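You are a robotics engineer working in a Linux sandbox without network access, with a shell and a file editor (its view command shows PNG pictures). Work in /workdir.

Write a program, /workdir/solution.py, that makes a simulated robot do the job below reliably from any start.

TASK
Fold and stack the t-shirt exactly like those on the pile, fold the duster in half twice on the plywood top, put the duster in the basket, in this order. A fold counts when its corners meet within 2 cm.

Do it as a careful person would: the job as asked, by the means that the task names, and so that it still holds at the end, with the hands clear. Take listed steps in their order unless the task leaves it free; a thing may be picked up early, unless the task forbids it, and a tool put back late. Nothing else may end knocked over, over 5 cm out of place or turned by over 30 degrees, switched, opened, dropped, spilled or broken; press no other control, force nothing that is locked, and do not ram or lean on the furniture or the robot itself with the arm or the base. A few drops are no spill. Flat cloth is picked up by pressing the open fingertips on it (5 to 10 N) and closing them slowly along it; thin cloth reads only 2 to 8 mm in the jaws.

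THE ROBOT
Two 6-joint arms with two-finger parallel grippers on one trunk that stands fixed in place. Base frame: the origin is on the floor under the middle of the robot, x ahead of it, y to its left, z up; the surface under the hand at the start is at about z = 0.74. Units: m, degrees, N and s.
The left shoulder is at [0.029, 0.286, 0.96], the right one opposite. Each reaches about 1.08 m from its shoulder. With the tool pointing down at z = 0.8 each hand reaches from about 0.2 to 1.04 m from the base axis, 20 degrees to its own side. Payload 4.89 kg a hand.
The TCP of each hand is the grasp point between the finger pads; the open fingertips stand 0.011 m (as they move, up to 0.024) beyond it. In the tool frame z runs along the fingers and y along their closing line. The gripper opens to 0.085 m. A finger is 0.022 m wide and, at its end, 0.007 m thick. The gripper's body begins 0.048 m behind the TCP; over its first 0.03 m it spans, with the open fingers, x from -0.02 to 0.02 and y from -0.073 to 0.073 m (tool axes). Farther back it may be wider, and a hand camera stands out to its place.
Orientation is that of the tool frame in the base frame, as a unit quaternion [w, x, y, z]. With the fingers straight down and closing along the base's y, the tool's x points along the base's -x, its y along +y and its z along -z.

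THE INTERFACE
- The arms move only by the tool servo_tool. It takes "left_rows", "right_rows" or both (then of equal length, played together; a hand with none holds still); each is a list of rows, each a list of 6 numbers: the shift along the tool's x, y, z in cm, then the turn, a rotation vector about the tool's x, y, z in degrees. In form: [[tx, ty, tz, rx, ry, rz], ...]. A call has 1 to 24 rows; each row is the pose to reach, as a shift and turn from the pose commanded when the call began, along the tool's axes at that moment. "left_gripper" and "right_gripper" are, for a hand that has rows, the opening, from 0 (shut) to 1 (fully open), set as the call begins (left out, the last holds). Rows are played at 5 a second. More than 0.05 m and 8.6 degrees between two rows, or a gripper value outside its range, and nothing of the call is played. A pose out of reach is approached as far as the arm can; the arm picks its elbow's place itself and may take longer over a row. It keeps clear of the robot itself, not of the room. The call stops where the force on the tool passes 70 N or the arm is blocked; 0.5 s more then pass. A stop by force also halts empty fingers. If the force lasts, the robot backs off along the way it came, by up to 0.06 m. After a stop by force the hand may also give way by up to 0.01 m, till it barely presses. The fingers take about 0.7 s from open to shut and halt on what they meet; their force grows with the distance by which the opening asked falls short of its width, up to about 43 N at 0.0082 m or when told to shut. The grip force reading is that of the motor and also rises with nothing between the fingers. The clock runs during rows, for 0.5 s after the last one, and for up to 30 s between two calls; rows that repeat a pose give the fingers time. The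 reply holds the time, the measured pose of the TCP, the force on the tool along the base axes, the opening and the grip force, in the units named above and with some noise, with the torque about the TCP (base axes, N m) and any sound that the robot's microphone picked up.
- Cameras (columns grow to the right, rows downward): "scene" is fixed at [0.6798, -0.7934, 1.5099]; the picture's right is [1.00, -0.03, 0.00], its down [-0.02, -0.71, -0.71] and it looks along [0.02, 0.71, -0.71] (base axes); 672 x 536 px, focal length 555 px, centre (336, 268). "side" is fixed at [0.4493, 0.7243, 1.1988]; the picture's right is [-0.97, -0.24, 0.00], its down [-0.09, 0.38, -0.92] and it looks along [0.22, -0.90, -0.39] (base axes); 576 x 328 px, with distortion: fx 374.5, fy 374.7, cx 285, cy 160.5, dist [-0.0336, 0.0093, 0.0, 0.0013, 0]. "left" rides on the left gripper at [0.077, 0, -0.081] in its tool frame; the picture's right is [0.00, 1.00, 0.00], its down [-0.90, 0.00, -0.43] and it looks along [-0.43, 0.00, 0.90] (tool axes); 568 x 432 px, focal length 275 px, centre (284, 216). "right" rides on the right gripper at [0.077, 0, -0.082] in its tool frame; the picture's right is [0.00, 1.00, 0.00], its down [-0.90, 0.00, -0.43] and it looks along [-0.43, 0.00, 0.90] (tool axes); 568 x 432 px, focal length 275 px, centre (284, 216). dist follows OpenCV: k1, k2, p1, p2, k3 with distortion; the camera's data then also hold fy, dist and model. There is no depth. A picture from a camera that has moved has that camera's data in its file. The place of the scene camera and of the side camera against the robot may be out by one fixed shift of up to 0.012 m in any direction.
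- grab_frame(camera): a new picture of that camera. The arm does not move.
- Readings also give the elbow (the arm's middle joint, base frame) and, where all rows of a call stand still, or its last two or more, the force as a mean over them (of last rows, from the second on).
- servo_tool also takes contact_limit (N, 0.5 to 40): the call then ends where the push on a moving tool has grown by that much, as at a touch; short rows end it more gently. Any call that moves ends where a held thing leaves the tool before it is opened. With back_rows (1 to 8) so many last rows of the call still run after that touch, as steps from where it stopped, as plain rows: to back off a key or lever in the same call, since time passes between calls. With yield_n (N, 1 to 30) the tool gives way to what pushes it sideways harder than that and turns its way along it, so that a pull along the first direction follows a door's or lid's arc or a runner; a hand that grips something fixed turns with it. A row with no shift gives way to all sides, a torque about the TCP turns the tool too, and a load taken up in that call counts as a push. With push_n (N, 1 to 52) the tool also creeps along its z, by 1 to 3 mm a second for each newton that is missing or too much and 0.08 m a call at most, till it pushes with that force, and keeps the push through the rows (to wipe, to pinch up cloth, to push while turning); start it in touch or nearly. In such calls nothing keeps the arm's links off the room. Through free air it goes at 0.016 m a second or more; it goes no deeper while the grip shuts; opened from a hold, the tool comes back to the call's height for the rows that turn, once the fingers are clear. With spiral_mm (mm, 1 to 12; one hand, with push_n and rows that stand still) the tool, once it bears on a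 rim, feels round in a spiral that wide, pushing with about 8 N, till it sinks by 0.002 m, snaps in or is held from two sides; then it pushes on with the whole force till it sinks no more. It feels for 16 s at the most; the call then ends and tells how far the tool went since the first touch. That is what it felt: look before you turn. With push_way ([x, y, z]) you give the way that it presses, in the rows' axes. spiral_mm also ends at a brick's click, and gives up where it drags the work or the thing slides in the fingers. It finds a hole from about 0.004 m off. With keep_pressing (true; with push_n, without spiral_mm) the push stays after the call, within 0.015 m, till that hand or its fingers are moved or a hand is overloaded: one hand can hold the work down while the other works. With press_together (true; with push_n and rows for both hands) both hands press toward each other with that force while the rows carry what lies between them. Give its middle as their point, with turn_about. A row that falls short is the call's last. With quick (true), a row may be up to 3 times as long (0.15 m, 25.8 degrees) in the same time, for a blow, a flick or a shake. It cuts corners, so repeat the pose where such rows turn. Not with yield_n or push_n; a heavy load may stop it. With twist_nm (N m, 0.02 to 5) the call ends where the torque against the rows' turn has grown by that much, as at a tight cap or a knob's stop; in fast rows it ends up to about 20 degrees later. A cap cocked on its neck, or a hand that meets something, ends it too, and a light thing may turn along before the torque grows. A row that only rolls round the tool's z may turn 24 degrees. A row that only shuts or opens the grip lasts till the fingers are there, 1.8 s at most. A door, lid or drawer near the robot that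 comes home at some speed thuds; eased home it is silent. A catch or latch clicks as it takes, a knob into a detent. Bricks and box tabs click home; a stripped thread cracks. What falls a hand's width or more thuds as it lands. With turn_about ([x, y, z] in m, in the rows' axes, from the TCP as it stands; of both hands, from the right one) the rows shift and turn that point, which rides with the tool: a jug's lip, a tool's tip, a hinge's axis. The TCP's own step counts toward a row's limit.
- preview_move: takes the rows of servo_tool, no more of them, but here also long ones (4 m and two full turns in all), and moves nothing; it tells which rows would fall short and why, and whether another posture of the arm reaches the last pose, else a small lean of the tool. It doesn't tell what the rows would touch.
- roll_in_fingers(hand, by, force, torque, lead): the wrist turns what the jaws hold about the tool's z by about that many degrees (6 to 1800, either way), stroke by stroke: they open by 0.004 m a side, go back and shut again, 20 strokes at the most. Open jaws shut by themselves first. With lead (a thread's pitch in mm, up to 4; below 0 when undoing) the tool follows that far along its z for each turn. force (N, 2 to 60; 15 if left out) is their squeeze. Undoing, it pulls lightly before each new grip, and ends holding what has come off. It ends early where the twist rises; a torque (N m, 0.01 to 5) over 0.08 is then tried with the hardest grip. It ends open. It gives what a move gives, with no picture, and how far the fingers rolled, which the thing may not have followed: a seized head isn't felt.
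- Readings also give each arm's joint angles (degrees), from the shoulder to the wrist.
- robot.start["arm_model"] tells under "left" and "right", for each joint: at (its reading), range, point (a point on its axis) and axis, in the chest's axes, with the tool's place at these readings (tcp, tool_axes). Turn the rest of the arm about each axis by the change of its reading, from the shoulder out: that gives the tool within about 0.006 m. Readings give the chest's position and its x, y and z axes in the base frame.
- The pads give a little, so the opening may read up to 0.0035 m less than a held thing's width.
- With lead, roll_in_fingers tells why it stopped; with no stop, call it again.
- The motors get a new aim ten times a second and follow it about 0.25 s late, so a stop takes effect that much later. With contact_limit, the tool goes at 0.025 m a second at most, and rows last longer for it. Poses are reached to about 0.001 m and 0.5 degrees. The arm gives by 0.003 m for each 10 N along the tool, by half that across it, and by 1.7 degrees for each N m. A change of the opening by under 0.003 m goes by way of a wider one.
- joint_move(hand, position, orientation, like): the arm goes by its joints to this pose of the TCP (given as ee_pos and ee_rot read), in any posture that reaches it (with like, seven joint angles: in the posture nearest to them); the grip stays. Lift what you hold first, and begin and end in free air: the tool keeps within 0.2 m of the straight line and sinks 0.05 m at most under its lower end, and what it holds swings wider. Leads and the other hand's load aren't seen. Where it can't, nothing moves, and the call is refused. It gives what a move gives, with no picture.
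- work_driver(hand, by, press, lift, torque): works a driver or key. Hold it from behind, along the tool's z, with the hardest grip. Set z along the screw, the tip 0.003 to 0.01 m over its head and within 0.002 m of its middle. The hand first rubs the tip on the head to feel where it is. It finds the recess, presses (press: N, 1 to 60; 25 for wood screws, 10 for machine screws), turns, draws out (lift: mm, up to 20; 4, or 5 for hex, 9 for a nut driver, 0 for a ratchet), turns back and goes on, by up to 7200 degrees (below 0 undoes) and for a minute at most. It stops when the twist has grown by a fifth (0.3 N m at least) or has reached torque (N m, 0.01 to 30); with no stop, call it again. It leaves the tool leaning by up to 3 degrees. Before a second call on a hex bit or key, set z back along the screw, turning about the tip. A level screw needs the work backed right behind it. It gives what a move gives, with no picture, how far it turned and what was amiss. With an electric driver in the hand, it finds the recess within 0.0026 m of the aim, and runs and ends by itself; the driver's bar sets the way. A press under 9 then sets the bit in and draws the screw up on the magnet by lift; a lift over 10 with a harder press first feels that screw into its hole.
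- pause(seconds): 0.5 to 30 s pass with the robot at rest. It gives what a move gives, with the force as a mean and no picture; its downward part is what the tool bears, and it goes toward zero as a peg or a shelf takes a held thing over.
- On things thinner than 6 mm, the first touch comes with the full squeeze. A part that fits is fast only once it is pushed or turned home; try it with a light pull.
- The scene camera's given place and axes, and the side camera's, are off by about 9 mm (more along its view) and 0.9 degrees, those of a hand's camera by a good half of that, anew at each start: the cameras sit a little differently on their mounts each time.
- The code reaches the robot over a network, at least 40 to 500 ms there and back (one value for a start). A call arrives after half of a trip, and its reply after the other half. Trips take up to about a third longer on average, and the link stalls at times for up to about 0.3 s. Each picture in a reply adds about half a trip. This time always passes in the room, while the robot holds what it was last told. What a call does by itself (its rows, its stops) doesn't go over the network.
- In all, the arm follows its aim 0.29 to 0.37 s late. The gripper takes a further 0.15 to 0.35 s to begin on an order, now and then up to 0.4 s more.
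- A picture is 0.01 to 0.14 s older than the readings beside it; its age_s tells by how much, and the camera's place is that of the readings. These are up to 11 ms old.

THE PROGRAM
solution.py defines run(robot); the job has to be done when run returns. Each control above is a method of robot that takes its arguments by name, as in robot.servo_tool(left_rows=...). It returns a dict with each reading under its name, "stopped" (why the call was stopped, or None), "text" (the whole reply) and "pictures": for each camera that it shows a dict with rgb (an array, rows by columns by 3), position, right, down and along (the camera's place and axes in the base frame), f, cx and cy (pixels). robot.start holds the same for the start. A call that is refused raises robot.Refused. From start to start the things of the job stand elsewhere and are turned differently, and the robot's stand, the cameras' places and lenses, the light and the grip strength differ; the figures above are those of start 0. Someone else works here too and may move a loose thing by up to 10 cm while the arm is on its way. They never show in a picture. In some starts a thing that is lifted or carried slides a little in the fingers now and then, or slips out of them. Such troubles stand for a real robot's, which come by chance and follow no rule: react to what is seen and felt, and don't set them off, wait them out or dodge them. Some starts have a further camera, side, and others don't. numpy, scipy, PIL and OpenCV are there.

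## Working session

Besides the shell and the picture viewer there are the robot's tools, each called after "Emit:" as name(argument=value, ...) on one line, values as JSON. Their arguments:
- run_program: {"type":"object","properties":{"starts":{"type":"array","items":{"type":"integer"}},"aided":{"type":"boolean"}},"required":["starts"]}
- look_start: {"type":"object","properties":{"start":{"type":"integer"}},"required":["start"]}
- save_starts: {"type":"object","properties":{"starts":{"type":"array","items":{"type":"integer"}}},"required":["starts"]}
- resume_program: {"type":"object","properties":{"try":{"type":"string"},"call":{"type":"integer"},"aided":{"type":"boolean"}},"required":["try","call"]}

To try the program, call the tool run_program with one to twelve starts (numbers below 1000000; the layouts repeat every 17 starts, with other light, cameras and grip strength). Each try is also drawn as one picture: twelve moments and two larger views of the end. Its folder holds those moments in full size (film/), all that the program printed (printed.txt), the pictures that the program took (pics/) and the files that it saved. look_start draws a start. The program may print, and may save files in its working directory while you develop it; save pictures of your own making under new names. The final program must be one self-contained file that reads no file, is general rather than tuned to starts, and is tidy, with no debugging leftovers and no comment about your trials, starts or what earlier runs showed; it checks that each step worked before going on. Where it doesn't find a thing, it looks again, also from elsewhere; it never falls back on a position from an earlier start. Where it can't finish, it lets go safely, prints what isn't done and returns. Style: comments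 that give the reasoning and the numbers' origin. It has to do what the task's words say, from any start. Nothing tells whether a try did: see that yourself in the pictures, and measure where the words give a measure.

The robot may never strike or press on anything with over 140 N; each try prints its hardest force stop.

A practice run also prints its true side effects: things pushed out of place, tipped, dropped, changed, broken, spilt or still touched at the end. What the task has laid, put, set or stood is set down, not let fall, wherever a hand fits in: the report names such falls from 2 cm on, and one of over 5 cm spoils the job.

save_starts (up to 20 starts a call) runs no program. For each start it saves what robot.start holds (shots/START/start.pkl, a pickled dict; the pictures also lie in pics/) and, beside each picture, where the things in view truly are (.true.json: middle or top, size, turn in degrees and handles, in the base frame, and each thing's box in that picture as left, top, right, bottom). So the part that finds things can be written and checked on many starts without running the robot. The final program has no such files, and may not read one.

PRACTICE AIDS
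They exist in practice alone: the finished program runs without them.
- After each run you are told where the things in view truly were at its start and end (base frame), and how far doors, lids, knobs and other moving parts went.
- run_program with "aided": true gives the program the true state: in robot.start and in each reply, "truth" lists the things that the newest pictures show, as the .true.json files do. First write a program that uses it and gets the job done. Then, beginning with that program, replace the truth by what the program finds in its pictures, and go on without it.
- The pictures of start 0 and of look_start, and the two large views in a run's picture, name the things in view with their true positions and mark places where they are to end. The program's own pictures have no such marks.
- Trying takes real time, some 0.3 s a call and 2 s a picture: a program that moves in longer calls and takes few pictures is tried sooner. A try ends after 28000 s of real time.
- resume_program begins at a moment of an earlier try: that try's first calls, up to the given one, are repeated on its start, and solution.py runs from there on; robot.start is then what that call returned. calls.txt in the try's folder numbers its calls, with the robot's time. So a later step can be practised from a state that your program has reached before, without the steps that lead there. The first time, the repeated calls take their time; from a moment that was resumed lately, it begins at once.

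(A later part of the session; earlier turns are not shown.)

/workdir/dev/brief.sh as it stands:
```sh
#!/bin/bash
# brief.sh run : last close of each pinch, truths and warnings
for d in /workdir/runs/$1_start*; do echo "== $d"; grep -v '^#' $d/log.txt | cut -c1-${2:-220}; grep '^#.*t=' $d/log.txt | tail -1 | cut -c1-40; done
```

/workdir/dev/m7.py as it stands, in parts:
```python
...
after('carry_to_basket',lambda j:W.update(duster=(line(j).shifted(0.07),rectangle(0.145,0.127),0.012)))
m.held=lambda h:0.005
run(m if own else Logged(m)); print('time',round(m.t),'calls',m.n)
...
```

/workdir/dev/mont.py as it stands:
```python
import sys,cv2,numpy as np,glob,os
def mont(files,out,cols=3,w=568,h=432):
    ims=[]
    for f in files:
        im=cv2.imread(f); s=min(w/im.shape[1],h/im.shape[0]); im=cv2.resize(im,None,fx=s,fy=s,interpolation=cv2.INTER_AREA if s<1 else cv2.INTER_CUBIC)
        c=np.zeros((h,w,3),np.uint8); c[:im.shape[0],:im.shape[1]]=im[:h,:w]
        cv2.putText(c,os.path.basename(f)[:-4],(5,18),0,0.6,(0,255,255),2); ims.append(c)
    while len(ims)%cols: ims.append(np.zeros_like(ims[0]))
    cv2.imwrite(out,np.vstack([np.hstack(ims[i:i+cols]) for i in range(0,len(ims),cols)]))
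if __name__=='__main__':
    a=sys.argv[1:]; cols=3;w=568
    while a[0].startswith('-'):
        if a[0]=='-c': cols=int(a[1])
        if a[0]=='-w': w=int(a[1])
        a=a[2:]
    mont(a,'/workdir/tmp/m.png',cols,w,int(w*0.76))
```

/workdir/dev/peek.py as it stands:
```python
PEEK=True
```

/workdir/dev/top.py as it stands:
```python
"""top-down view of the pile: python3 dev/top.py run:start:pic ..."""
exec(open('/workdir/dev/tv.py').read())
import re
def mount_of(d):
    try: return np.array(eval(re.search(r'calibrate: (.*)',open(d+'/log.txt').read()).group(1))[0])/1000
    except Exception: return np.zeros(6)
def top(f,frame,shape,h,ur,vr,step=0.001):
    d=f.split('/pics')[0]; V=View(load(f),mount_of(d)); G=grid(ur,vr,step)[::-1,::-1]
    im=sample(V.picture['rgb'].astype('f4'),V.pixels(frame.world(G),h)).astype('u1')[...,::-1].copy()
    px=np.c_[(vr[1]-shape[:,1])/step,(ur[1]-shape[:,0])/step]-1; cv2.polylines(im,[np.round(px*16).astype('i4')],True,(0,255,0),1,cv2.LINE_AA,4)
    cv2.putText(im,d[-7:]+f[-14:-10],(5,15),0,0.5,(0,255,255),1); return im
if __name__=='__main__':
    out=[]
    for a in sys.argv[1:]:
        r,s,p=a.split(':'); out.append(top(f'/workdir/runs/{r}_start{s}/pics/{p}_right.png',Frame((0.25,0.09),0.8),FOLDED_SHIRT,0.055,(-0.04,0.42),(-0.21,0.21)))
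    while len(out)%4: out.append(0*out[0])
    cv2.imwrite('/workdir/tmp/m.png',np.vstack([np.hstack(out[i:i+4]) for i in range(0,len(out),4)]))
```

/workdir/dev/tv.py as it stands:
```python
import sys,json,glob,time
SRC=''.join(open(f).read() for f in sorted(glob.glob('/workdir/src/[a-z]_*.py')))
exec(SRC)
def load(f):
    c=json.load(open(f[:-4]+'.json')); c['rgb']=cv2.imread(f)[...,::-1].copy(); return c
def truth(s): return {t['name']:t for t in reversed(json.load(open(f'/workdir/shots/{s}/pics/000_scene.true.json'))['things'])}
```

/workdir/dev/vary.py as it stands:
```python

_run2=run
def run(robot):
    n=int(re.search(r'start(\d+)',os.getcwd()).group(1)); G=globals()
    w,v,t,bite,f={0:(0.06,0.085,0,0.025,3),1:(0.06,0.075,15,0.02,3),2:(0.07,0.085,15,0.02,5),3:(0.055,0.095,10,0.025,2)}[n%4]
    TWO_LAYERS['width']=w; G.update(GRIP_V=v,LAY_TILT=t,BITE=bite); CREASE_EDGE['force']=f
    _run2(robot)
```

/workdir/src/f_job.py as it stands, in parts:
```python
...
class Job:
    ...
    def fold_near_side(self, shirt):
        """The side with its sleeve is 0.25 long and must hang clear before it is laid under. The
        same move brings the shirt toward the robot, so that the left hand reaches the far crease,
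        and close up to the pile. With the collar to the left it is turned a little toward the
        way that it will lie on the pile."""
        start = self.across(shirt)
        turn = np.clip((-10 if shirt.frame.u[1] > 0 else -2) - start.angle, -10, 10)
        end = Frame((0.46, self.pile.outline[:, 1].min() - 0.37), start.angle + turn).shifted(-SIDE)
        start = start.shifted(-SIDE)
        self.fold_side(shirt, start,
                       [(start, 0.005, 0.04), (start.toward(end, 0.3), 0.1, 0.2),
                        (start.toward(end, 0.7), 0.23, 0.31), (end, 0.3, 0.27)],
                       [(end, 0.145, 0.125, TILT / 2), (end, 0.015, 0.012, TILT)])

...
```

```bash
cd /workdir && sed -i 's/m.held=lambda h:0.005/m.held=lambda h:0.006/' dev/m7.py && sed -i 's/turn = np.clip((-10 if shirt.frame.u\[1\] > 0 else -2) - start.angle, -10, 10)/turn = np.clip((-5 if shirt.frame.u[1] > 0 else -2) - start.angle, -10, 10)/; s/end = Frame((0.46, self.pile/end = Frame((0.465, self.pile/' src/f_job.py && dev/build.sh dev/proxy.py dev/peek.py dev/watch.py dev/vary.py && for s in 0 2 4 16; do (python3 dev/m7.py $s > tmp/mock$s.txt 2>&1 &) ; done; sleep 100; for s in 0 2 4 16; do echo "== $s"; cat tmp/mock$s.txt | head -50; done
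```

```text
built
== 0
#24 [6s t=46.3] fold_near_side/fold_side/go | l [0.357, -0.098, 0.776] | r [0.322, -0.737, 0.776]
      !! pile left: w3 z0.817 [55, 35, 0, 116, 167, 109, 139.0] [-85, 17, 0, 148, 168, 65, 9.0]
#25 [6s t=47.6] fold_side/let_go/go | l [0.357, -0.098, 0.776] | r [0.322, -0.737, 0.776]
      !! pile left: w3 z0.817 [55, 35, 0, 116, 167, 109, 139.0] [-85, 17, 0, 148, 168, 65, 9.0]
#46 [9s t=91.2] stack/pick_up/go | l [0.379, -0.42, 0.856] | r [0.556, -0.43, 0.855]
      !! arms: 0.010 w1-upper [61, 67, 0, 27, 96, 93, 58.0] [-15, 20, 0, 109, 113, 93, -11.0]
#52 [11s t=100.1] stack/pick_up/go | l [0.377, -0.309, 1.176] | r [0.567, -0.32, 1.175]
      !! arms: 0.014 w1-upper [60, 44, 0, 26, 77, 100, 56.0] [-4, 11, 0, 70, 65, 90, -1.0]
#53 [11s t=104.2] new/stack/go | l [0.628, 0.174, 1.176] | r [0.627, -0.011, 1.175]
      !! arms: 0.026 w1-upper [11, 16, 0, 67, 83, 89, -80.0] [19, 22, 0, 62, 89, 75, 111.0]
Done: fold and stack the t-shirt
Done: fold the duster twice
Done: put the duster in the basket
time 218 calls 82
== 2
#24 [8s t=45.9] fold_near_side/fold_side/go | l [0.367, -0.095, 0.776] | r [0.312, -0.733, 0.776]
      !! pile left: w3 z0.817 [54, 35, 0, 116, 168, 108, 136.0] [-87, 16, 0, 150, 170, 65, 9.0]
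#25 [8s t=47.2] fold_side/let_go/go | l [0.367, -0.095, 0.776] | r [0.312, -0.733, 0.776]
      !! pile left: w3 z0.817 [54, 35, 0, 116, 168, 108, 136.0] [-87, 16, 0, 150, 170, 65, 9.0]
#46 [14s t=91.0] stack/pick_up/go | l [0.379, -0.417, 0.856] | r [0.556, -0.433, 0.855]
      !! arms: 0.016 w1-upper [61, 67, 0, 28, 96, 92, 56.0] [-16, 20, 0, 109, 113, 93, -10.0]
#52 [15s t=99.9] stack/pick_up/go | l [0.381, -0.307, 1.176] | r [0.57, -0.323, 1.175]
      !! arms: 0.016 w1-upper [59, 43, 0, 27, 78, 100, 54.0] [-4, 11, 0, 70, 65, 90, 1.0]
#53 [15s t=104.0] new/stack/go | l [0.629, 0.174, 1.176] | r [0.627, -0.011, 1.175]
      !! arms: 0.029 w1-upper [10, 16, 0, 67, 83, 89, -80.0] [19, 22, 0, 62, 89, 75, 111.0]
#54 [15s t=108.5] new/stack/go | l [0.271, 0.177, 0.827] | r [0.269, -0.008, 0.826]
      !! range left: [ 30.  -5.   0. 157. 166.  96. -62.] [30, -5, 0, 157, 166, 96, -62.0] [46, 14, 0, 142, 178, 90, 137.0]
#55 [16s t=109.8] stack/let_go/go | l [0.271, 0.177, 0.827] | r [0.269, -0.008, 0.826]
      !! range left: [ 30.  -5.   0. 157. 166.  96. -62.] [30, -5, 0, 157, 166, 96, -62.0] [46, 14, 0, 142, 178, 90, 137.0]
#56 [16s t=111.5] stack/let_go/go | l [0.271, 0.177, 0.947] | r [0.269, -0.008, 0.946]
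      !! range left: [ 30.  -9.   0. 156. 160.  96. -62.] [30, -28, 0, 145, 131, 96, -62.0] [46, -6, 0, 135, 151, 90, 137.0]
Done: fold and stack the t-shirt
Done: fold the duster twice
Done: put the duster in the basket
time 218 calls 82
== 4
#24 [8s t=46.3] fold_near_side/fold_side/go | l [0.35, -0.101, 0.776] | r [0.328, -0.741, 0.776]
      !! pile left: w3 z0.817 [56, 35, 0, 115, 166, 110, 141.0] [-84, 17, 0, 147, 168, 65, 8.0]
#25 [8s t=47.6] fold_side/let_go/go | l [0.35, -0.101, 0.776] | r [0.328, -0.741, 0.776]
      !! pile left: w3 z0.817 [56, 35, 0, 115, 166, 110, 141.0] [-84, 17, 0, 147, 168, 65, 8.0]
#59 [13s t=116.9] stack/pick_up/go | l [0.555, -0.313, 0.856] | r [0.382, -0.307, 0.856]
      !! arms: 0.028 w1-w3 [47, 67, 0, 27, 92, 88, -135.0] [-4, -9, 0, 147, 142, 90, -2.0]
#65 [14s t=125.8] stack/pick_up/go | l [0.558, -0.203, 1.176] | r [0.382, -0.197, 1.176]
      !! arms: 0.000 w1-w3 [44, 43, 0, 27, 78, 97, -139.0] [16, -19, 0, 102, 87, 91, 18.0]
#66 [14s t=129.3] new/stack/go | l [0.636, 0.18, 1.176] | r [0.636, -0.001, 1.176]
      !! arms: 0.005 w1-w3 [9, 15, 0, 68, 84, 86, -81.0] [24, 29, 0, 49, 79, 86, -66.0]
Done: fold and stack the t-shirt
Done: fold the duster twice
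Done: put the duster in the basket
time 240 calls 92
== 16
#24 [5s t=46.3] fold_near_side/fold_side/go | l [0.345, -0.102, 0.776] | r [0.333, -0.742, 0.776]
      !! pile left: w3 z0.817 [57, 35, 0, 115, 165, 110, 143.0] [-84, 17, 0, 146, 167, 65, 8.0]
#25 [5s t=47.6] fold_side/let_go/go | l [0.345, -0.102, 0.776] | r [0.333, -0.742, 0.776]
      !! pile left: w3 z0.817 [57, 35, 0, 115, 165, 110, 143.0] [-84, 17, 0, 146, 167, 65, 8.0]
#59 [13s t=116.9] stack/pick_up/go | l [0.554, -0.313, 0.856] | r [0.381, -0.309, 0.856]
      !! arms: 0.030 w1-w3 [47, 66, 0, 28, 92, 88, -134.0] [-4, -10, 0, 147, 141, 90, -3.0]
#65 [14s t=125.8] stack/pick_up/go | l [0.555, -0.203, 1.176] | r [0.378, -0.199, 1.176]
      !! arms: 0.006 w1-w3 [44, 44, 0, 26, 76, 96, -138.0] [15, -19, 0, 102, 87, 91, 16.0]
#66 [14s t=129.3] new/stack/go | l [0.636, 0.18, 1.176] | r [0.636, -0.001, 1.176]
      !! arms: 0.010 w1-w3 [9, 15, 0, 68, 84, 86, -81.0] [24, 29, 0, 49, 79, 86, -66.0]
Done: fold and stack the t-shirt
Done: fold the duster twice
Done: put the duster in the basket
time 240 calls 92
```

Emit:
run_program(starts=[204,205,206,207])

```text
start 204: the program ran to its end; ended at 234 s after 96 calls; force stops 0; side effects: none; picture: runs/016_start204/film.png
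truly, at the start (base frame, m): orange t-shirt middle [0.593, -0.445, 0.742]; duster middle [0.831, 0.083, 0.745]; plywood top top [0.63, -0.675, 0.74], turned -90.0 degrees; wash basket top [0.832, 0.081, 0.744], turned -79.0 degrees; folded orange t-shirt middle [0.433, 0.091, 0.769], turned -89.0 degrees; folded orange t-shirt middle [0.451, 0.096, 0.749], turned -91.0 degrees
truly, at the end (base frame, m): orange t-shirt middle [0.415, 0.1, 0.792]; duster middle [0.584, -0.322, 0.744]; plywood top top [0.63, -0.675, 0.74], turned -90.0 degrees; wash basket top [0.832, 0.081, 0.744], turned -79.0 degrees; light switch rocker middle [1.034, 0.0, 1.193], turned to 7.0 degrees (shut -7.0, open 7.0); folded orange t-shirt middle [0.433, 0.091, 0.769], turned -89.0 degrees; folded orange t-shirt middle [0.451, 0.096, 0.749], turned -91.0 degrees
truly, parts that move: light switch rocker turns from -7 (shut) to 7 (open) degrees: 7 at the start, 7 to 7 on the way, 7 at the end
Done: fold and stack the t-shirt
fold the duster once: it doesn't lie as it should
Stopped: couldn't fold the duster once. Not done: fold the duster twice; put the duster in the basket

start 205: the program ran to its end; ended at 588 s after 282 calls; force stops 0; side effects: none; picture: runs/016_start205/film.png
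truly, at the start (base frame, m): orange t-shirt middle [0.595, -0.475, 0.742]; duster middle [0.802, 0.101, 0.745]; plywood top top [0.63, -0.675, 0.74], turned -90.0 degrees; wash basket top [0.802, 0.099, 0.744], turned -94.0 degrees; folded orange t-shirt middle [0.433, 0.091, 0.769], turned -89.0 degrees; folded orange t-shirt middle [0.451, 0.096, 0.749], turned -91.0 degrees; basket middle [0.802, 0.099, 0.767], turned -94.0 degrees
truly, at the end (base frame, m): orange t-shirt middle [0.412, 0.092, 0.792]; duster middle [0.57, -0.325, 0.745]; plywood top top [0.63, -0.675, 0.74], turned -90.0 degrees; wash basket top [0.803, 0.099, 0.744], turned -94.0 degrees; folded orange t-shirt middle [0.433, 0.091, 0.769], turned -89.0 degrees; folded orange t-shirt middle [0.451, 0.096, 0.749], turned -91.0 degrees
truly, parts that move: light switch rocker turns from -7 (shut) to 7 (open) degrees: 7 at the start, 7 to 7 on the way, 7 at the end
Done: fold and stack the t-shirt
Done: fold the duster twice
put the duster in the basket: the fingers get no hold of the cloth
put the duster in the basket: the fingers get no hold of the cloth
put the duster in the basket: the fingers get no hold of the cloth
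put the duster in the basket: the fingers get no hold of the cloth
Stopped: couldn't put the duster in the basket. Not done: put the duster in the basket

start 206: the program ran to its end; ended at 569 s after 263 calls; force stops 0; side effects: none; picture: runs/016_start206/film.png
truly, at the start (base frame, m): orange t-shirt middle [0.598, -0.445, 0.742]; duster middle [0.845, 0.065, 0.745]; wash basket top [0.846, 0.063, 0.744], turned -86.0 degrees; folded orange t-shirt middle [0.434, 0.091, 0.769], turned -89.0 degrees; folded orange t-shirt middle [0.451, 0.096, 0.749], turned -91.0 degrees; basket middle [0.846, 0.063, 0.767], turned -86.0 degrees
truly, at the end (base frame, m): orange t-shirt middle [0.417, 0.092, 0.792]; duster middle [0.551, -0.298, 0.749]; plywood top top [0.63, -0.675, 0.74], turned -90.0 degrees; wash basket top [0.846, 0.063, 0.744], turned -86.0 degrees; folded orange t-shirt middle [0.433, 0.091, 0.769], turned -89.0 degrees; folded orange t-shirt middle [0.451, 0.096, 0.749], turned -91.0 degrees
truly, parts that move: light switch rocker turns from -7 (shut) to 7 (open) degrees: 7 at the start, 7 to 7 on the way, 7 at the end
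Done: fold and stack the t-shirt
Done: fold the duster twice
put the duster in the basket: the fingers get no hold of the cloth
put the duster in the basket: the fingers get no hold of the cloth
put the duster in the basket: the fingers get no hold of the cloth
put the duster in the basket: the fingers get no hold of the cloth
Stopped: couldn't put the duster in the basket. Not done: put the duster in the basket

start 207: the program ran to its end; ended at 577 s after 256 calls; force stops 0; side effects: none; picture: runs/016_start207/film.png
truly, at the start (base frame, m): orange t-shirt middle [0.595, -0.475, 0.742]; duster middle [0.792, 0.105, 0.745]; plywood top top [0.63, -0.675, 0.74], turned -90.0 degrees; wash basket top [0.792, 0.103, 0.744], turned -91.0 degrees; folded orange t-shirt middle [0.434, 0.091, 0.769], turned -89.0 degrees; folded orange t-shirt middle [0.451, 0.096, 0.749], turned -91.0 degrees; basket middle [0.792, 0.103, 0.767], turned -91.0 degrees
truly, at the end (base frame, m): orange t-shirt middle [0.418, 0.088, 0.792]; duster middle [0.793, 0.089, 0.751]; plywood top top [0.63, -0.675, 0.74], turned -90.0 degrees; wash basket top [0.793, 0.103, 0.744], turned -91.0 degrees; folded orange t-shirt middle [0.433, 0.091, 0.769], turned -89.0 degrees; folded orange t-shirt middle [0.451, 0.096, 0.749], turned -91.0 degrees
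Done: fold and stack the t-shirt
Done: fold the duster twice
put the duster in the basket: the fingers get no hold of the cloth
put the duster in the basket: the fingers get no hold of the cloth
put the duster in the basket: it doesn't lie as it should
Stopped: couldn't put the duster in the basket. Not done: put the duster in the basket
```

```bash
cd /workdir && dev/brief.sh 016 200
```

```text
== /workdir/runs/016_start204
   calibrate: ([-5.9, -1.8, 14.4, 4.4, 5.2, 4.6], 0.161)
   find: [0.249, 0.088] 1.5 size [0.365, 0.286] worst [0.002, 0.004, 0.009]
   find: [0.598, -0.477] 98.7 size [0.7, 0.762] worst [0.001, 0.002, 0.005]
   has_moved: False
   pinch: {'left': 0.0036, 'right': 0.0039}
   find: [0.457, -0.427] 88.2 size [0.7, 0.512] worst [0.001, 0.003, 0.004]
   has_moved: False
   pinch: {'left': 0.0034, 'right': 0.0035}
   find: [0.463, -0.425] 88.1 size [0.7, 0.262] worst [0.002, 0.004, 0.01]
   find: [0.249, 0.087] 1.5 size [0.365, 0.286] worst [0.002, 0.021, 0.04]
   find: [0.463, -0.428] 88.4 size [0.7, 0.262] worst [0.001, 0.003, 0.009]
   has_moved: False
   pinch: {'left': 0.0071, 'right': 0.0077}
   find: [0.244, 0.091] 1.6 size [0.365, 0.286] worst [0.002, 0.015, 0.026]
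   PRINT Done: fold and stack the t-shirt
   find_duster: [0.835, 0.082] 10.6 size [0.247, 0.283] worst [0.003, 0.008, 0.01]
   has_moved: False
   pinch: {'left': 0.0028, 'right': 0.0021}
   find_duster: None
   PRINT fold the duster once: it doesn't lie as it should
   find_duster: None
   PRINT Stopped: couldn't fold the duster once. Not done: fold the duster twice; put the duster in the basket
#96 [1749s t=233.8] put_back/let_go/go |
== /workdir/runs/016_start205
   calibrate: ([-1.0, 4.1, -6.1, 2.3, 8.0, -2.0], 0.143)
   find: [0.249, 0.089] 1.3 size [0.365, 0.286] worst [0.002, 0.004, 0.009]
   find: [0.595, -0.44] -89.6 size [0.7, 0.762] worst [0.001, 0.002, 0.006]
   has_moved: False
   pinch: {'left': 0.004, 'right': 0.0032}
   find: [0.46, -0.427] -91.3 size [0.7, 0.512] worst [0.002, 0.004, 0.007]
   has_moved: False
   pinch: {'left': 0.0033, 'right': 0.0038}
   find: [0.464, -0.426] -91.3 size [0.7, 0.262] worst [0.001, 0.004, 0.006]
   find: [0.249, 0.089] 1.4 size [0.365, 0.286] worst [0.002, 0.004, 0.039]
   find: [0.465, -0.427] -91.3 size [0.7, 0.262] worst [0.001, 0.004, 0.006]
   has_moved: False
   pinch: {'left': 0.0044, 'right': 0.0071}
   find: [0.463, -0.299] -93.3 size [0.7, 0.262] worst [0.003, 0.008, 0.013]
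   has_moved: False
   pinch: {'left': 0.0089, 'right': 0.0073}
   find: [0.243, 0.091] 1.3 size [0.365, 0.286] worst [0.002, 0.007, 0.009]
   PRINT Done: fold and stack the t-shirt
   find_duster: [0.805, 0.099] -5.2 size [0.249, 0.283] worst [0.003, 0.008, 0.009]
   has_moved: False
   pinch: {'left': 0.0029, 'right': 0.0028}
   find_duster: [0.584, -0.32] -29.9 size [0.283, 0.125] worst [0.003, 0.004, 0.006]
   has_moved: False
   pinch: {'left': 0.0074, 'right': 0.0033}
   find_duster: [0.559, -0.306] -28.4 size [0.142, 0.125] worst [0.002, 0.007, 0.011]
   PRINT Done: fold the duster twice
   find: [0.804, 0.095] -3.8 size [0.29, 0.33] worst [0.003, 0.008, 0.04]
   has_moved: False
   pinch: {'left': 0.0114, 'right': 0.0002}
   pinch: {'left': 0.0, 'right': 0.0}
   pinch: {'left': 0.0, 'right': 0.0001}
   pinch: {'left': 0.0002, 'right': 0.0}
   PRINT put the duster in the basket: the fingers get no hold of the cloth
   find_duster: [0.563, -0.31] -31.0 size [0.142, 0.125] worst [0.002, 0.005, 0.007]
   find: [0.804, 0.095] -3.8 size [0.29, 0.33] worst [0.003, 0.008, 0.039]
   has_moved: False
   pinch: {'left': 0.0001, 'right': 0.0}
   pinch: {'left': 0.0002, 'right': 0.0}
   pinch: {'left': 0.0001, 'right': 0.0}
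   pinch: {'left': 0.0, 'right': 0.0001}
   PRINT put the duster in the basket: the fingers get no hold of the cloth
   find_duster: [0.563, -0.316] -33.2 size [0.142, 0.125] worst [0.002, 0.005, 0.007]
   find: [0.804, 0.095] -3.9 size [0.29, 0.33] worst [0.003, 0.007, 0.039]
   has_moved: False
   pinch: {'left': 0.0, 'right': 0.0}
   pinch: {'left': 0.0, 'right': 0.0002}
   pinch: {'left': 0.0001, 'right': 0.0}
   pinch: {'left': 0.0, 'right': 0.0}
   PRINT put the duster in the basket: the fingers get no hold of the cloth
   find_duster: [0.565, -0.318] -32.5 size [0.142, 0.125] worst [0.003, 0.006, 0.008]
   find: [0.804, 0.095] -3.8 size [0.29, 0.33] worst [0.003, 0.008, 0.039]
   has_moved: False
   pinch: {'left': 0.0, 'right': 0.0001}
   pinch: {'left': 0.0001, 'right': 0.0001}
   pinch: {'left': 0.0001, 'right': 0.0001}
   pinch: {'left': 0.0, 'right': 0.0}
   PRINT put the duster in the basket: the fingers get no hold of the cloth
   find_duster: [0.566, -0.321] -32.7 size [0.142, 0.125] worst [0.003, 0.006, 0.011]
   PRINT Stopped: couldn't put the duster in the basket. Not done: put the duster in the basket
#282 [3001s t=587.4] put_back/let_go/go 
== /workdir/runs/016_start206
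   calibrate: ([2.9, 5.3, -4.5, -6.4, -2.8, -0.9], 0.153)
   find: [0.25, 0.089] 1.0 size [0.365, 0.286] worst [0.002, 0.004, 0.01]
   find: [0.592, -0.477] 80.5 size [0.7, 0.762] worst [0.001, 0.002, 0.005]
   has_moved: False
   pinch: {'left': 0.004, 'right': 0.0041}
   find: [0.458, -0.415] 84.3 size [0.7, 0.512] worst [0.002, 0.005, 0.007]
   has_moved: False
   pinch: {'left': 0.0035, 'right': 0.0043}
   find: [0.465, -0.41] 84.7 size [0.7, 0.262] worst [0.002, 0.005, 0.01]
   find: [0.249, 0.089] 1.0 size [0.365, 0.286] worst [0.002, 0.006, 0.04]
   find: [0.465, -0.41] 84.7 size [0.7, 0.262] worst [0.002, 0.005, 0.01]
   has_moved: False
   pinch: {'left': 0.0072, 'right': 0.0064}
   find: [0.247, 0.094] -1.2 size [0.365, 0.286] worst [0.004, 0.011, 0.015]
   PRINT Done: fold and stack the t-shirt
   find_duster: [0.849, 0.062] 3.1 size [0.248, 0.284] worst [0.004, 0.008, 0.01]
   has_moved: False
   pinch: {'left': 0.0029, 'right': 0.0025}
   find_duster: [0.583, -0.319] -31.3 size [0.284, 0.124] worst [0.003, 0.006, 0.008]
   has_moved: False
   pinch: {'left': 0.0034, 'right': 0.0025}
   pinch: {'right': 0.0068}
   find_duster: [0.56, -0.307] -32.6 size [0.142, 0.124] worst [0.003, 0.009, 0.012]
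   PRINT Done: fold the duster twice
   find: [0.849, 0.066] 4.4 size [0.29, 0.33] worst [0.006, 0.021, 0.039]
   has_moved: False
   pinch: {'left': 0.0021, 'right': 0.0003}
   pinch: {'left': 0.0019, 'right': 0.0001}
   pinch: {'left': 0.002, 'right': 0.0}
   pinch: {'left': 0.0025, 'right': 0.0}
   PRINT put the duster in the basket: the fingers get no hold of the cloth
   find_duster: [0.56, -0.308] -33.9 size [0.142, 0.124] worst [0.004, 0.01, 0.014]
   find: [0.848, 0.066] 4.3 size [0.29, 0.33] worst [0.006, 0.021, 0.04]
   has_moved: False
   pinch: {'left': 0.0017, 'right': 0.0003}
   pinch: {'left': 0.0025, 'right': 0.0002}
   pinch: {'left': 0.0019, 'right': 0.0001}
   pinch: {'left': 0.0019, 'right': 0.0001}
   PRINT put the duster in the basket: the fingers get no hold of the cloth
   find_duster: [0.564, -0.309] -37.6 size [0.142, 0.124] worst [0.006, 0.011, 0.013]
   find: [0.848, 0.065] 4.4 size [0.29, 0.33] worst [0.006, 0.021, 0.04]
   has_moved: False
   pinch: {'left': 0.002, 'right': 0.0}
   pinch: {'left': 0.0022, 'right': 0.0}
   pinch: {'left': 0.0019, 'right': 0.0}
   pinch: {'left': 0.0019, 'right': 0.0}
   PRINT put the duster in the basket: the fingers get no hold of the cloth
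   find_duster: [0.566, -0.313] -39.7 size [0.142, 0.124] worst [0.006, 0.01, 0.012]
   find: [0.848, 0.065] 4.4 size [0.29, 0.33] worst [0.006, 0.022, 0.039]
   has_moved: False
   pinch: {'left': 0.002, 'right': 0.0}
   pinch: {'left': 0.0034, 'right': 0.0}
      !! stopped in row 2 (right hand): the held thing left the tool; the commanded pose is now the measured one [39.8, 55.9, 0.0, 63.7, 119.1, 76.1, -92.7] [-9.0, 19.5, 0.0, 142.0, 169.6, 78.6, -55.7
   pinch: {'right': 0.0}
   pinch: {'right': 0.0015}
   PRINT put the duster in the basket: the fingers get no hold of the cloth
   find_duster: [0.556, -0.295] -31.9 size [0.142, 0.124] worst [0.005, 0.009, 0.017]
   PRINT Stopped: couldn't put the duster in the basket. Not done: put the duster in the basket
#263 [3015s t=569.0] put_back/let_go/go 
== /workdir/runs/016_start207
   calibrate: ([-0.4, 1.1, -1.7, 4.9, 5.2, -11.5], 0.124)
   find: [0.251, 0.091] 0.6 size [0.365, 0.286] worst [0.002, 0.004, 0.009]
   find: [0.596, -0.441] -91.9 size [0.7, 0.762] worst [0.001, 0.002, 0.006]
   has_moved: False
   pinch: {'left': 0.0045, 'right': 0.0036}
   find: [0.457, -0.427] -91.1 size [0.7, 0.512] worst [0.002, 0.004, 0.007]
   has_moved: False
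   pinch: {'left': 0.004, 'right': 0.0036}
   find: [0.46, -0.425] -91.0 size [0.7, 0.262] worst [0.001, 0.004, 0.007]
   find: [0.251, 0.091] 0.6 size [0.365, 0.286] worst [0.002, 0.004, 0.04]
   find: [0.459, -0.425] -91.0 size [0.7, 0.262] worst [0.001, 0.004, 0.01]
   has_moved: False
   pinch: {'left': 0.0049, 'right': 0.0043}
   find: [0.457, -0.293] -92.7 size [0.7, 0.262] worst [0.001, 0.003, 0.007]
   has_moved: False
   pinch: {'left': 0.0082, 'right': 0.0085}
   find: [0.245, 0.086] 2.3 size [0.365, 0.286] worst [0.003, 0.025, 0.037]
   PRINT Done: fold and stack the t-shirt
   find_duster: [0.795, 0.103] -2.2 size [0.248, 0.287] worst [0.003, 0.007, 0.009]
   has_moved: False
   pinch: {'left': 0.0029, 'right': 0.003}
   find_duster: [0.589, -0.319] -32.6 size [0.287, 0.124] worst [0.003, 0.007, 0.01]
   has_moved: False
   pinch: {'left': 0.0069, 'right': 0.0032}
   find_duster: [0.558, -0.309] -29.6 size [0.143, 0.124] worst [0.002, 0.007, 0.011]
   PRINT Done: fold the duster twice
   find: [0.797, 0.099] -1.5 size [0.29, 0.33] worst [0.002, 0.01, 0.039]
   has_moved: False
   pinch: {'left': 0.0029, 'right': 0.003}
   pinch: {'left': 0.0, 'right': 0.0111}
   pinch: {'left': 0.0, 'right': 0.0112}
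   pinch: {'left': 0.0002, 'right': 0.0061}
   PRINT put the duster in the basket: the fingers get no hold of the cloth
   find_duster: [0.541, -0.304] -35.4 size [0.143, 0.124] worst [0.004, 0.011, 0.017]
   find: [0.796, 0.099] -1.6 size [0.29, 0.33] worst [0.002, 0.009, 0.039]
   has_moved: False
   pinch: {'left': 0.0, 'right': 0.0125}
   pinch: {'left': 0.0003, 'right': 0.0059}
   pinch: {'left': 0.0}
   pinch: {'left': 0.0}
   PRINT put the duster in the basket: the fingers get no hold of the cloth
   find_duster: [0.532, -0.296] -29.7 size [0.143, 0.124] worst [0.004, 0.009, 0.016]
   find: [0.796, 0.099] -1.6 size [0.29, 0.33] worst [0.002, 0.009, 0.039]
   has_moved: False
   pinch: {'left': 0.0002, 'right': 0.0045}
   pinch: {'left': 0.003}
   pinch: {'left': 0.0029}
   pinch: {'left': 0.0031}
   find_duster: None
   PRINT put the duster in the basket: it doesn't lie as it should
   find_duster: None
   PRINT Stopped: couldn't put the duster in the basket. Not done: put the duster in the basket
#256 [3156s t=576.6] put_back/let_go/go 
```

```bash
cd /workdir; for s in 204 205 206 207; do echo == $s; ls runs/016_start$s/pics | tr '\n' ' '; echo; done; grep -n -E 'stack|picture' runs/016_start204/log.txt | cut -c1-200 | tail -40
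```

```text
== 204
000_left.json 000_left.png 000_right.json 000_right.png 000_scene.json 000_scene.png 000_side.json 000_side.png 002_right.json 002_right.png 005_right.json 005_right.png 007_right.json 007_right.png 010_right.json 010_right.png 012_right.json 012_right.png 015_right.json 015_right.png 018_right.json 018_right.png 020_right.json 020_right.png 023_right.json 023_right.png 037_right.json 037_right.png 039_right.json 039_right.png 043_right.json 043_right.png 057_right.json 057_right.png 059_right.json 059_right.png 062_right.json 062_right.png 064_right.json 064_right.png 068_right.json 068_right.png 084_right.json 084_right.png 086_right.json 086_right.png 090_right.json 090_right.png 094_right.json 094_right.png 107_right.json 107_right.png 109_right.json 109_right.png 112_right.json 112_right.png 115_right.json 115_right.png 118_right.json 118_right.png 120_right.json 120_right.png 
== 205
000_left.json 000_left.png 000_right.json 000_right.png 000_scene.json 000_scene.png 000_side.json 000_side.png 002_right.json 002_right.png 005_right.json 005_right.png 007_right.json 007_right.png 010_right.json 010_right.png 012_right.json 012_right.png 015_right.json 015_right.png 018_right.json 018_right.png 020_right.json 020_right.png 023_right.json 023_right.png 037_right.json 037_right.png 039_right.json 039_right.png 054_right.json 054_right.png 056_right.json 056_right.png 059_right.json 059_right.png 063_right.json 063_right.png 075_right.json 075_right.png 078_right.json 078_right.png 082_right.json 082_right.png 096_right.json 096_right.png 099_right.json 099_right.png 102_right.json 102_right.png 106_right.json 106_right.png 119_right.json 119_right.png 122_right.json 122_right.png 135_right.json 135_right.png 137_right.json 137_right.png 139_right.json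 139_right.png 143_right.json 143_right.png 145_right.json 145_right.png 183_right.json 183_right.png 185_right.json 185_right.png 189_right.json 189_right.png 191_right.json 191_right.png 229_right.json 229_right.png 231_right.json 231_right.png 234_right.json 234_right.png 236_right.json 236_right.png 275_right.json 275_right.png 277_right.json 277_right.png 280_right.json 280_right.png 282_right.json 282_right.png 321_right.json 321_right.png 323_right.json 323_right.png 
== 206
000_left.json 000_left.png 000_right.json 000_right.png 000_scene.json 000_scene.png 000_side.json 000_side.png 002_right.json 002_right.png 005_right.json 005_right.png 007_right.json 007_right.png 010_right.json 010_right.png 012_right.json 012_right.png 015_right.json 015_right.png 018_right.json 018_right.png 020_right.json 020_right.png 023_right.json 023_right.png 037_right.json 037_right.png 039_right.json 039_right.png 053_right.json 053_right.png 055_right.json 055_right.png 058_right.json 058_right.png 060_right.json 060_right.png 078_right.json 078_right.png 080_right.json 080_right.png 084_right.json 084_right.png 088_right.json 088_right.png 101_right.json 101_right.png 104_right.json 104_right.png 125_right.json 125_right.png 127_right.json 127_right.png 129_right.json 129_right.png 133_right.json 133_right.png 135_right.json 135_right.png 171_right.json 171_right.png 173_right.json 173_right.png 177_right.json 177_right.png 179_right.json 179_right.png 215_right.json 215_right.png 217_right.json 217_right.png 220_right.json 220_right.png 223_right.json 223_right.png 257_right.json 257_right.png 259_right.json 259_right.png 262_right.json 262_right.png 264_right.json 264_right.png 300_right.json 300_right.png 302_right.json 302_right.png 
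== 207
000_left.json 000_left.png 000_right.json 000_right.png 000_scene.json 000_scene.png 000_side.json 000_side.png 002_right.json 002_right.png 005_right.json 005_right.png 007_right.json 007_right.png 010_right.json 010_right.png 012_right.json 012_right.png 015_right.json 015_right.png 018_right.json 018_right.png 020_right.json 020_right.png 023_right.json 023_right.png 037_right.json 037_right.png 039_right.json 039_right.png 053_right.json 053_right.png 055_right.json 055_right.png 058_right.json 058_right.png 062_right.json 062_right.png 075_right.json 075_right.png 077_right.json 077_right.png 081_right.json 081_right.png 095_right.json 095_right.png 097_right.json 097_right.png 101_right.json 101_right.png 105_right.json 105_right.png 118_right.json 118_right.png 120_right.json 120_right.png 133_right.json 133_right.png 136_right.json 136_right.png 138_right.json 138_right.png 141_right.json 141_right.png 144_right.json 144_right.png 186_right.json 186_right.png 188_right.json 188_right.png 191_right.json 191_right.png 194_right.json 194_right.png 235_right.json 235_right.png 237_right.json 237_right.png 240_right.json 240_right.png 242_right.json 242_right.png 283_right.json 283_right.png 285_right.json 285_right.png 288_right.json 288_right.png 290_right.json 290_right.png 292_right.json 292_right.png 294_right.json 294_right.png 296_right.json 296_right.png 
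34:#29 [441s t=72.9] <genexpr>/picture_from/go | l [0.421, 0.331, 1.093] F[-0.5, -0.9, -0.3] o0.0854 | r [0.58, -0.389, 1.245] F[0.1, 0.2, -0.5] o0.0848
35:#30 picture right
39:#33 picture right
50:#42 [965s t=103.7] <genexpr>/picture_from/go | l [0.419, 0.328, 1.092] F[0.0, 0.4, 0.0] o0.085 | r [0.642, -0.45, 1.245] F[-0.1, -0.4, 0.5] o0.0847
51:#43 picture right
53:#44 [972s t=108.2] <genexpr>/picture_from/go | l [0.419, 0.328, 1.092] F[0.9, 0.0, 0.6] o0.085 | r [0.44, 0.122, 1.196] F[-1.1, 0.2, 0.0] o0.0847
54:#45 picture right
56:#46 [977s t=112.7] <genexpr>/picture_from/go | l [0.419, 0.328, 1.092] F[-0.3, 0.2, -0.5] o0.085 | r [0.641, -0.451, 1.245] F[0.9, -0.3, 0.4] o0.0847
57:#47 picture right
58:#48 [983s t=116.9] <genexpr>/picture_from/go | l [0.419, 0.328, 1.092] F[0.3, -0.3, -0.1] o0.085 | r [0.58, -0.388, 1.245] F[-0.2, 0.3, -1.0] o0.0847
59:#49 picture right
61:#50 [987s t=120.6] stack/pick_up/go | l [0.392, -0.143, 0.993] F[-0.2, 0.3, -0.3] o0.085 | r [0.564, -0.414, 1.049] F[0.1, -0.1, 0.5] o0.0847
62:#51 [991s t=123.8] stack/pick_up/go | l [0.377, -0.424, 0.853] F[0.2, -0.3, -0.8] o0.085 | r [0.554, -0.431, 0.852] F[0.5, 0.7, -0.3] o0.0847
63:#52 picture right
70:#57 [1275s t=136.2] stack/pick_up/go | l [0.372, -0.315, 1.171] F[1.0, 0.8, -0.1] o0.0071 | r [0.562, -0.319, 1.173] F[-1.2, 0.2, -0.5] o0.0077
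71:#58 [1369s t=140.6] step/stack/go | l [0.629, 0.185, 1.173] F[1.5, 0.0, -0.8] o0.0062 | r [0.632, 0.003, 1.173] F[-0.5, -0.2, 0.0] o0.0071
72:#59 [1510s t=145.0] step/stack/go | l [0.27, 0.178, 0.826] F[0.2, -1.0, 0.6] o0.0062 | r [0.278, -0.007, 0.825] F[1.2, 0.8, 0.5] o0.0071
73:#60 [1550s t=146.9] stack/let_go/go | l [0.27, 0.178, 0.826] F[0.2, -0.2, -0.7] o0.0357 | r [0.278, -0.007, 0.825] F[0.1, 0.5, 0.1] o0.035
74:#61 [1572s t=148.7] stack/let_go/go | l [0.27, 0.177, 0.943] F[0.4, 0.4, 0.4] o0.0357 | r [0.276, -0.007, 0.945] F[0.2, 0.1, -0.9] o0.035
75:#62 [1576s t=152.3] <genexpr>/picture_from/go | l [0.351, 0.26, 1.024] F[-0.2, -0.4, 0.4] o0.0852 | r [0.365, 0.063, 1.079] F[-1.4, -0.3, 0.2] o0.0847
76:#63 [1580s t=155.9] <genexpr>/picture_from/go | l [0.42, 0.33, 1.091] F[0.0, 0.4, -0.3] o0.0852 | r [0.439, 0.122, 1.196] F[-0.4, 0.3, -0.4] o0.0847
77:#64 picture right
79:   PRINT Done: fold and stack the t-shirt
81:#66 picture right
83:#68 [1592s t=165.8] <genexpr>/picture_from/go | l [0.42, 0.33, 1.091] F[0.2, 0.3, -1.3] o0.0852 | r [0.74, 0.059, 1.143] F[0.4, 0.0, 0.0] o0.0847
84:#69 picture right
88:#72 picture right
100:#82 [1716s t=204.4] <genexpr>/picture_from/go | l [0.42, 0.33, 1.092] F[0.1, -0.2, -0.1] o0.0853 | r [0.626, -0.248, 0.948] F[-0.6, 0.0, -0.2] o0.0847
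101:#83 picture right
102:#84 [1721s t=207.8] <genexpr>/picture_from/go | l [0.42, 0.33, 1.092] F[-0.1, -0.1, -0.7] o0.0853 | r [0.657, -0.301, 1.094] F[0.3, -0.3, -0.6] o0.0847
103:#85 picture right
104:#86 [1726s t=211.9] <genexpr>/picture_from/go | l [0.42, 0.33, 1.092] F[-0.6, 0.3, -0.6] o0.0853 | r [0.5, -0.362, 1.265] F[-0.1, -0.2, 0.7] o0.0847
105:#87 picture right
108:#88 [1731s t=216.9] <genexpr>/picture_from/go | l [0.42, 0.331, 1.092] F[0.0, -0.3, -0.1] o0.0853 | r [0.627, -0.139, 1.199] F[-0.3, 0.8, 1.0] o0.0847
109:#89 [1735s t=221.7] <genexpr>/picture_from/go | l [0.42, 0.331, 1.092] F[-0.2, -0.4, 0.8] o0.0853 | r [0.739, 0.058, 1.141] F[0.5, -0.2, -0.6] o0.0847
110:#90 picture right
111:#91 [1740s t=225.9] <genexpr>/picture_from/go | l [0.42, 0.33, 1.092] F[0.3, -0.2, 0.9] o0.0853 | r [0.681, 0.003, 1.238] F[-0.3, 0.1, -0.5] o0.0847
112:#92 picture right
113:#93 [1745s t=230.1] <genexpr>/picture_from/go | l [0.42, 0.33, 1.092] F[0.2, 0.8, 0.7] o0.0853 | r [0.713, -0.082, 1.242] F[-0.4, 0.8, -0.9] o0.0847
114:#94 picture right
```

View /workdir/runs/016_start204/film.png

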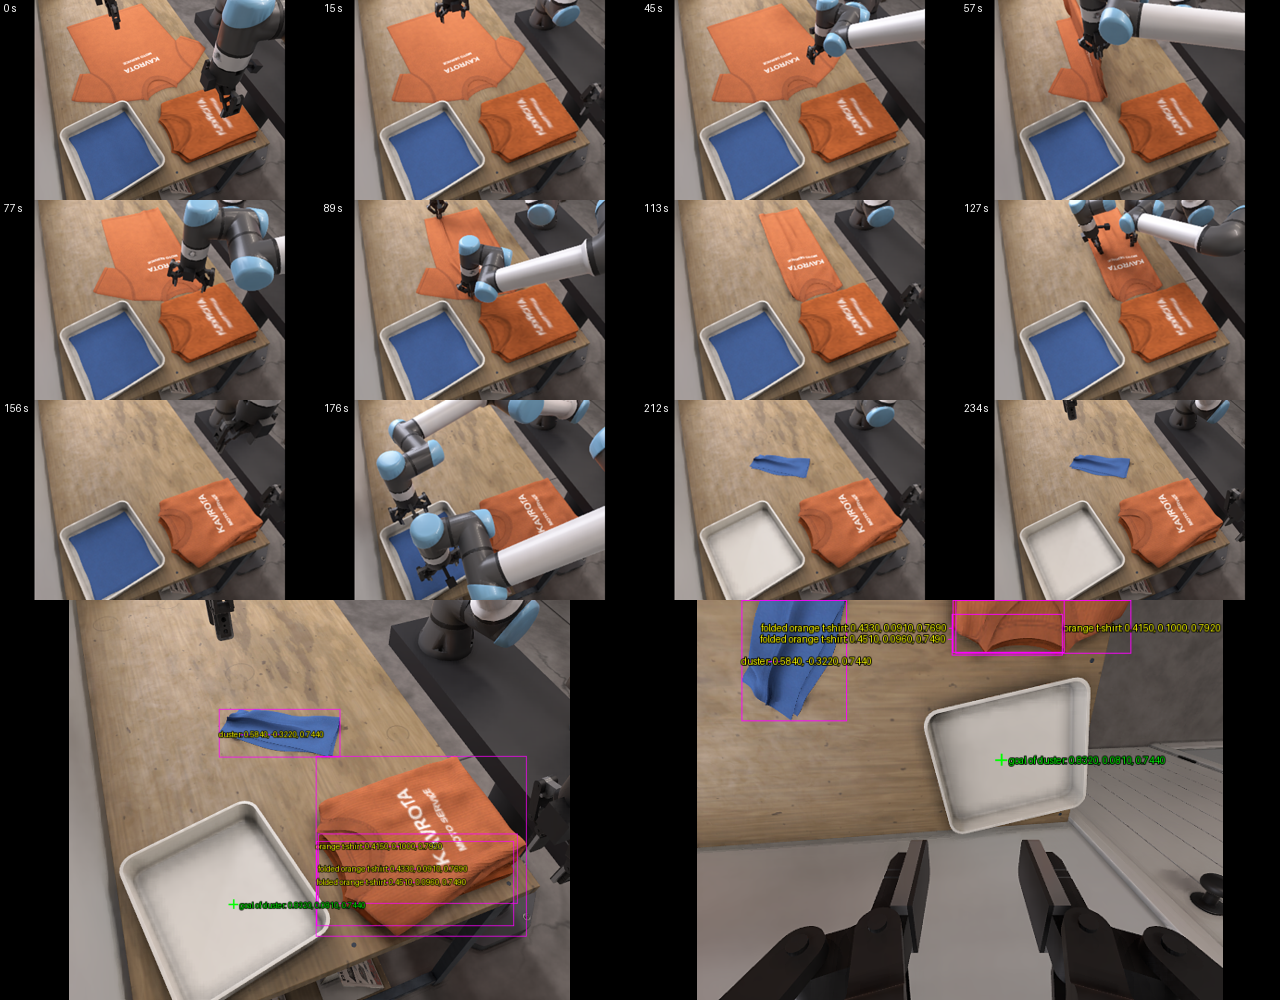

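```bash
cd /workdir && python3 dev/top.py 016:204:084 016:205:099 016:206:078 016:207:095 2>&1 | tail -3; for s in 204 205 206 207; do echo == $s; grep -E 'stack' runs/016_start$s/log.txt | grep -v '!!' | sed -E 's/ F\[[^]]*\]//g' | cut -c1-170; done; cat runs/016_start205/calls.txt | sed -n 90,103p | cut -c1-150
```

```text
== 204
#50 [987s t=120.6] stack/pick_up/go | l [0.392, -0.143, 0.993] o0.085 | r [0.564, -0.414, 1.049] o0.0847
#51 [991s t=123.8] stack/pick_up/go | l [0.377, -0.424, 0.853] o0.085 | r [0.554, -0.431, 0.852] o0.0847
#57 [1275s t=136.2] stack/pick_up/go | l [0.372, -0.315, 1.171] o0.0071 | r [0.562, -0.319, 1.173] o0.0077
#58 [1369s t=140.6] step/stack/go | l [0.629, 0.185, 1.173] o0.0062 | r [0.632, 0.003, 1.173] o0.0071
#59 [1510s t=145.0] step/stack/go | l [0.27, 0.178, 0.826] o0.0062 | r [0.278, -0.007, 0.825] o0.0071
#60 [1550s t=146.9] stack/let_go/go | l [0.27, 0.178, 0.826] o0.0357 | r [0.278, -0.007, 0.825] o0.035
#61 [1572s t=148.7] stack/let_go/go | l [0.27, 0.177, 0.943] o0.0357 | r [0.276, -0.007, 0.945] o0.035
   PRINT Done: fold and stack the t-shirt
== 205
#60 [1237s t=150.3] stack/pick_up/go | l [0.489, -0.039, 1.0] o0.0854 | r [0.467, -0.334, 1.066] o0.085
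#61 [1241s t=154.2] stack/pick_up/go | l [0.539, -0.304, 0.852] o0.0854 | r [0.385, -0.293, 0.854] o0.085
#68 [1604s t=171.0] stack/pick_up/go | l [0.545, -0.193, 1.173] o0.0083 | r [0.388, -0.186, 1.173] o0.0073
#69 [1684s t=174.6] step/stack/go | l [0.628, 0.181, 1.174] o0.0081 | r [0.633, 0.019, 1.174] o0.0074
#70 [1799s t=179.3] step/stack/go | l [0.266, 0.169, 0.824] o0.0081 | r [0.27, 0.008, 0.825] o0.0074
#71 [1837s t=181.3] stack/let_go/go | l [0.266, 0.169, 0.824] o0.0354 | r [0.27, 0.007, 0.825] o0.0351
#72 [1867s t=183.2] stack/let_go/go | l [0.265, 0.17, 0.943] o0.0354 | r [0.27, 0.007, 0.944] o0.0351
   PRINT Done: fold and stack the t-shirt
== 206
#45 [1004s t=118.0] stack/pick_up/go | l [0.381, -0.402, 0.853] o0.0851 | r [0.556, -0.422, 0.851] o0.085
#52 [1384s t=135.3] stack/pick_up/go | l [0.383, -0.294, 1.172] o0.007 | r [0.569, -0.31, 1.171] o0.0064
#53 [1486s t=139.8] step/stack/go | l [0.63, 0.186, 1.171] o0.007 | r [0.632, 0.0, 1.172] o0.0059
#54 [1595s t=144.4] step/stack/go | l [0.272, 0.178, 0.821] o0.007 | r [0.275, -0.006, 0.824] o0.0059
#55 [1634s t=146.4] stack/let_go/go | l [0.272, 0.178, 0.821] o0.0348 | r [0.275, -0.006, 0.824] o0.0354
#56 [1673s t=148.2] stack/let_go/go | l [0.27, 0.178, 0.941] o0.0348 | r [0.275, -0.006, 0.944] o0.0354
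   PRINT Done: fold and stack the t-shirt
== 207
#60 [1300s t=150.1] stack/pick_up/go | l [0.497, -0.035, 0.999] o0.0855 | r [0.451, -0.33, 1.065] o0.085
#61 [1304s t=153.9] stack/pick_up/go | l [0.553, -0.298, 0.854] o0.0855 | r [0.36, -0.289, 0.854] o0.085
#67 [1541s t=165.3] stack/pick_up/go | l [0.557, -0.188, 1.172] o0.0082 | r [0.361, -0.178, 1.173] o0.0081
#68 [1627s t=169.8] step/stack/go | l [0.63, 0.194, 1.172] o0.0076 | r [0.633, -0.007, 1.174] o0.0069
#69 [1751s t=174.5] step/stack/go | l [0.268, 0.191, 0.824] o0.0076 | r [0.269, -0.011, 0.826] o0.0069
#70 [1801s t=177.4] stack/let_go/go | l [0.268, 0.191, 0.824] o0.0347 | r [0.269, -0.01, 0.825] o0.0347
#71 [1827s t=179.2] stack/let_go/go | l [0.266, 0.191, 0.944] o0.0347 | r [0.269, -0.009, 0.944] o0.0347
   PRINT Done: fold and stack the t-shirt
90 231.6 s servo_tool
91 233.4 s servo_tool
92 237.9 s servo_tool
93 238.1 s grab_frame
94 243.5 s servo_tool
95 243.7 s grab_frame
96 245.7 s servo_tool
97 247.4 s servo_tool
98 248.6 s servo_tool
99 251.3 s servo_tool
100 257.3 s servo_tool
101 259.8 s servo_tool
102 262.8 s servo_tool
103 265.1 s servo_tool
```

View /workdir/tmp/m.png

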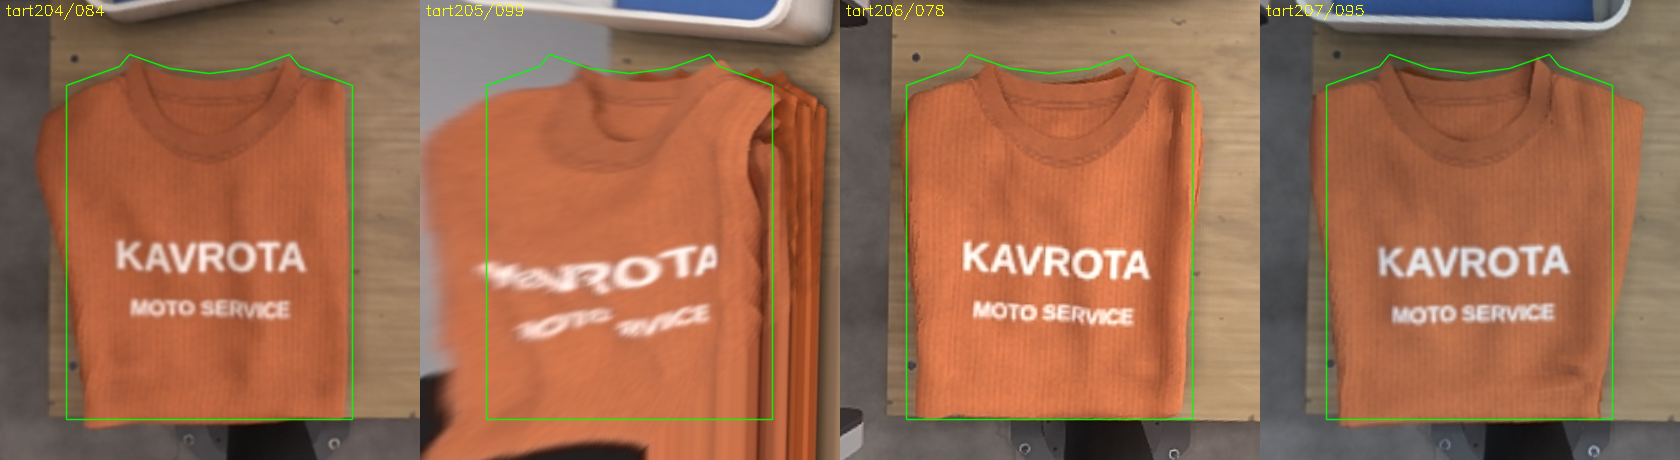

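```bash
cd /workdir && python3 dev/top.py 016:205:096 && cp tmp/m.png tmp/a.png && python3 dev/mont.py -c 2 -w 700 runs/016_start204/pics/086_right.png runs/016_start205/pics/099_right.png runs/016_start206/pics/080_right.png runs/016_start207/pics/097_right.png && python3 -c "
import cv2
a=cv2.imread('/workdir/tmp/a.png')[:,:420]; cv2.imwrite('/workdir/tmp/a.png',a)"
```

```text
(no output)
```

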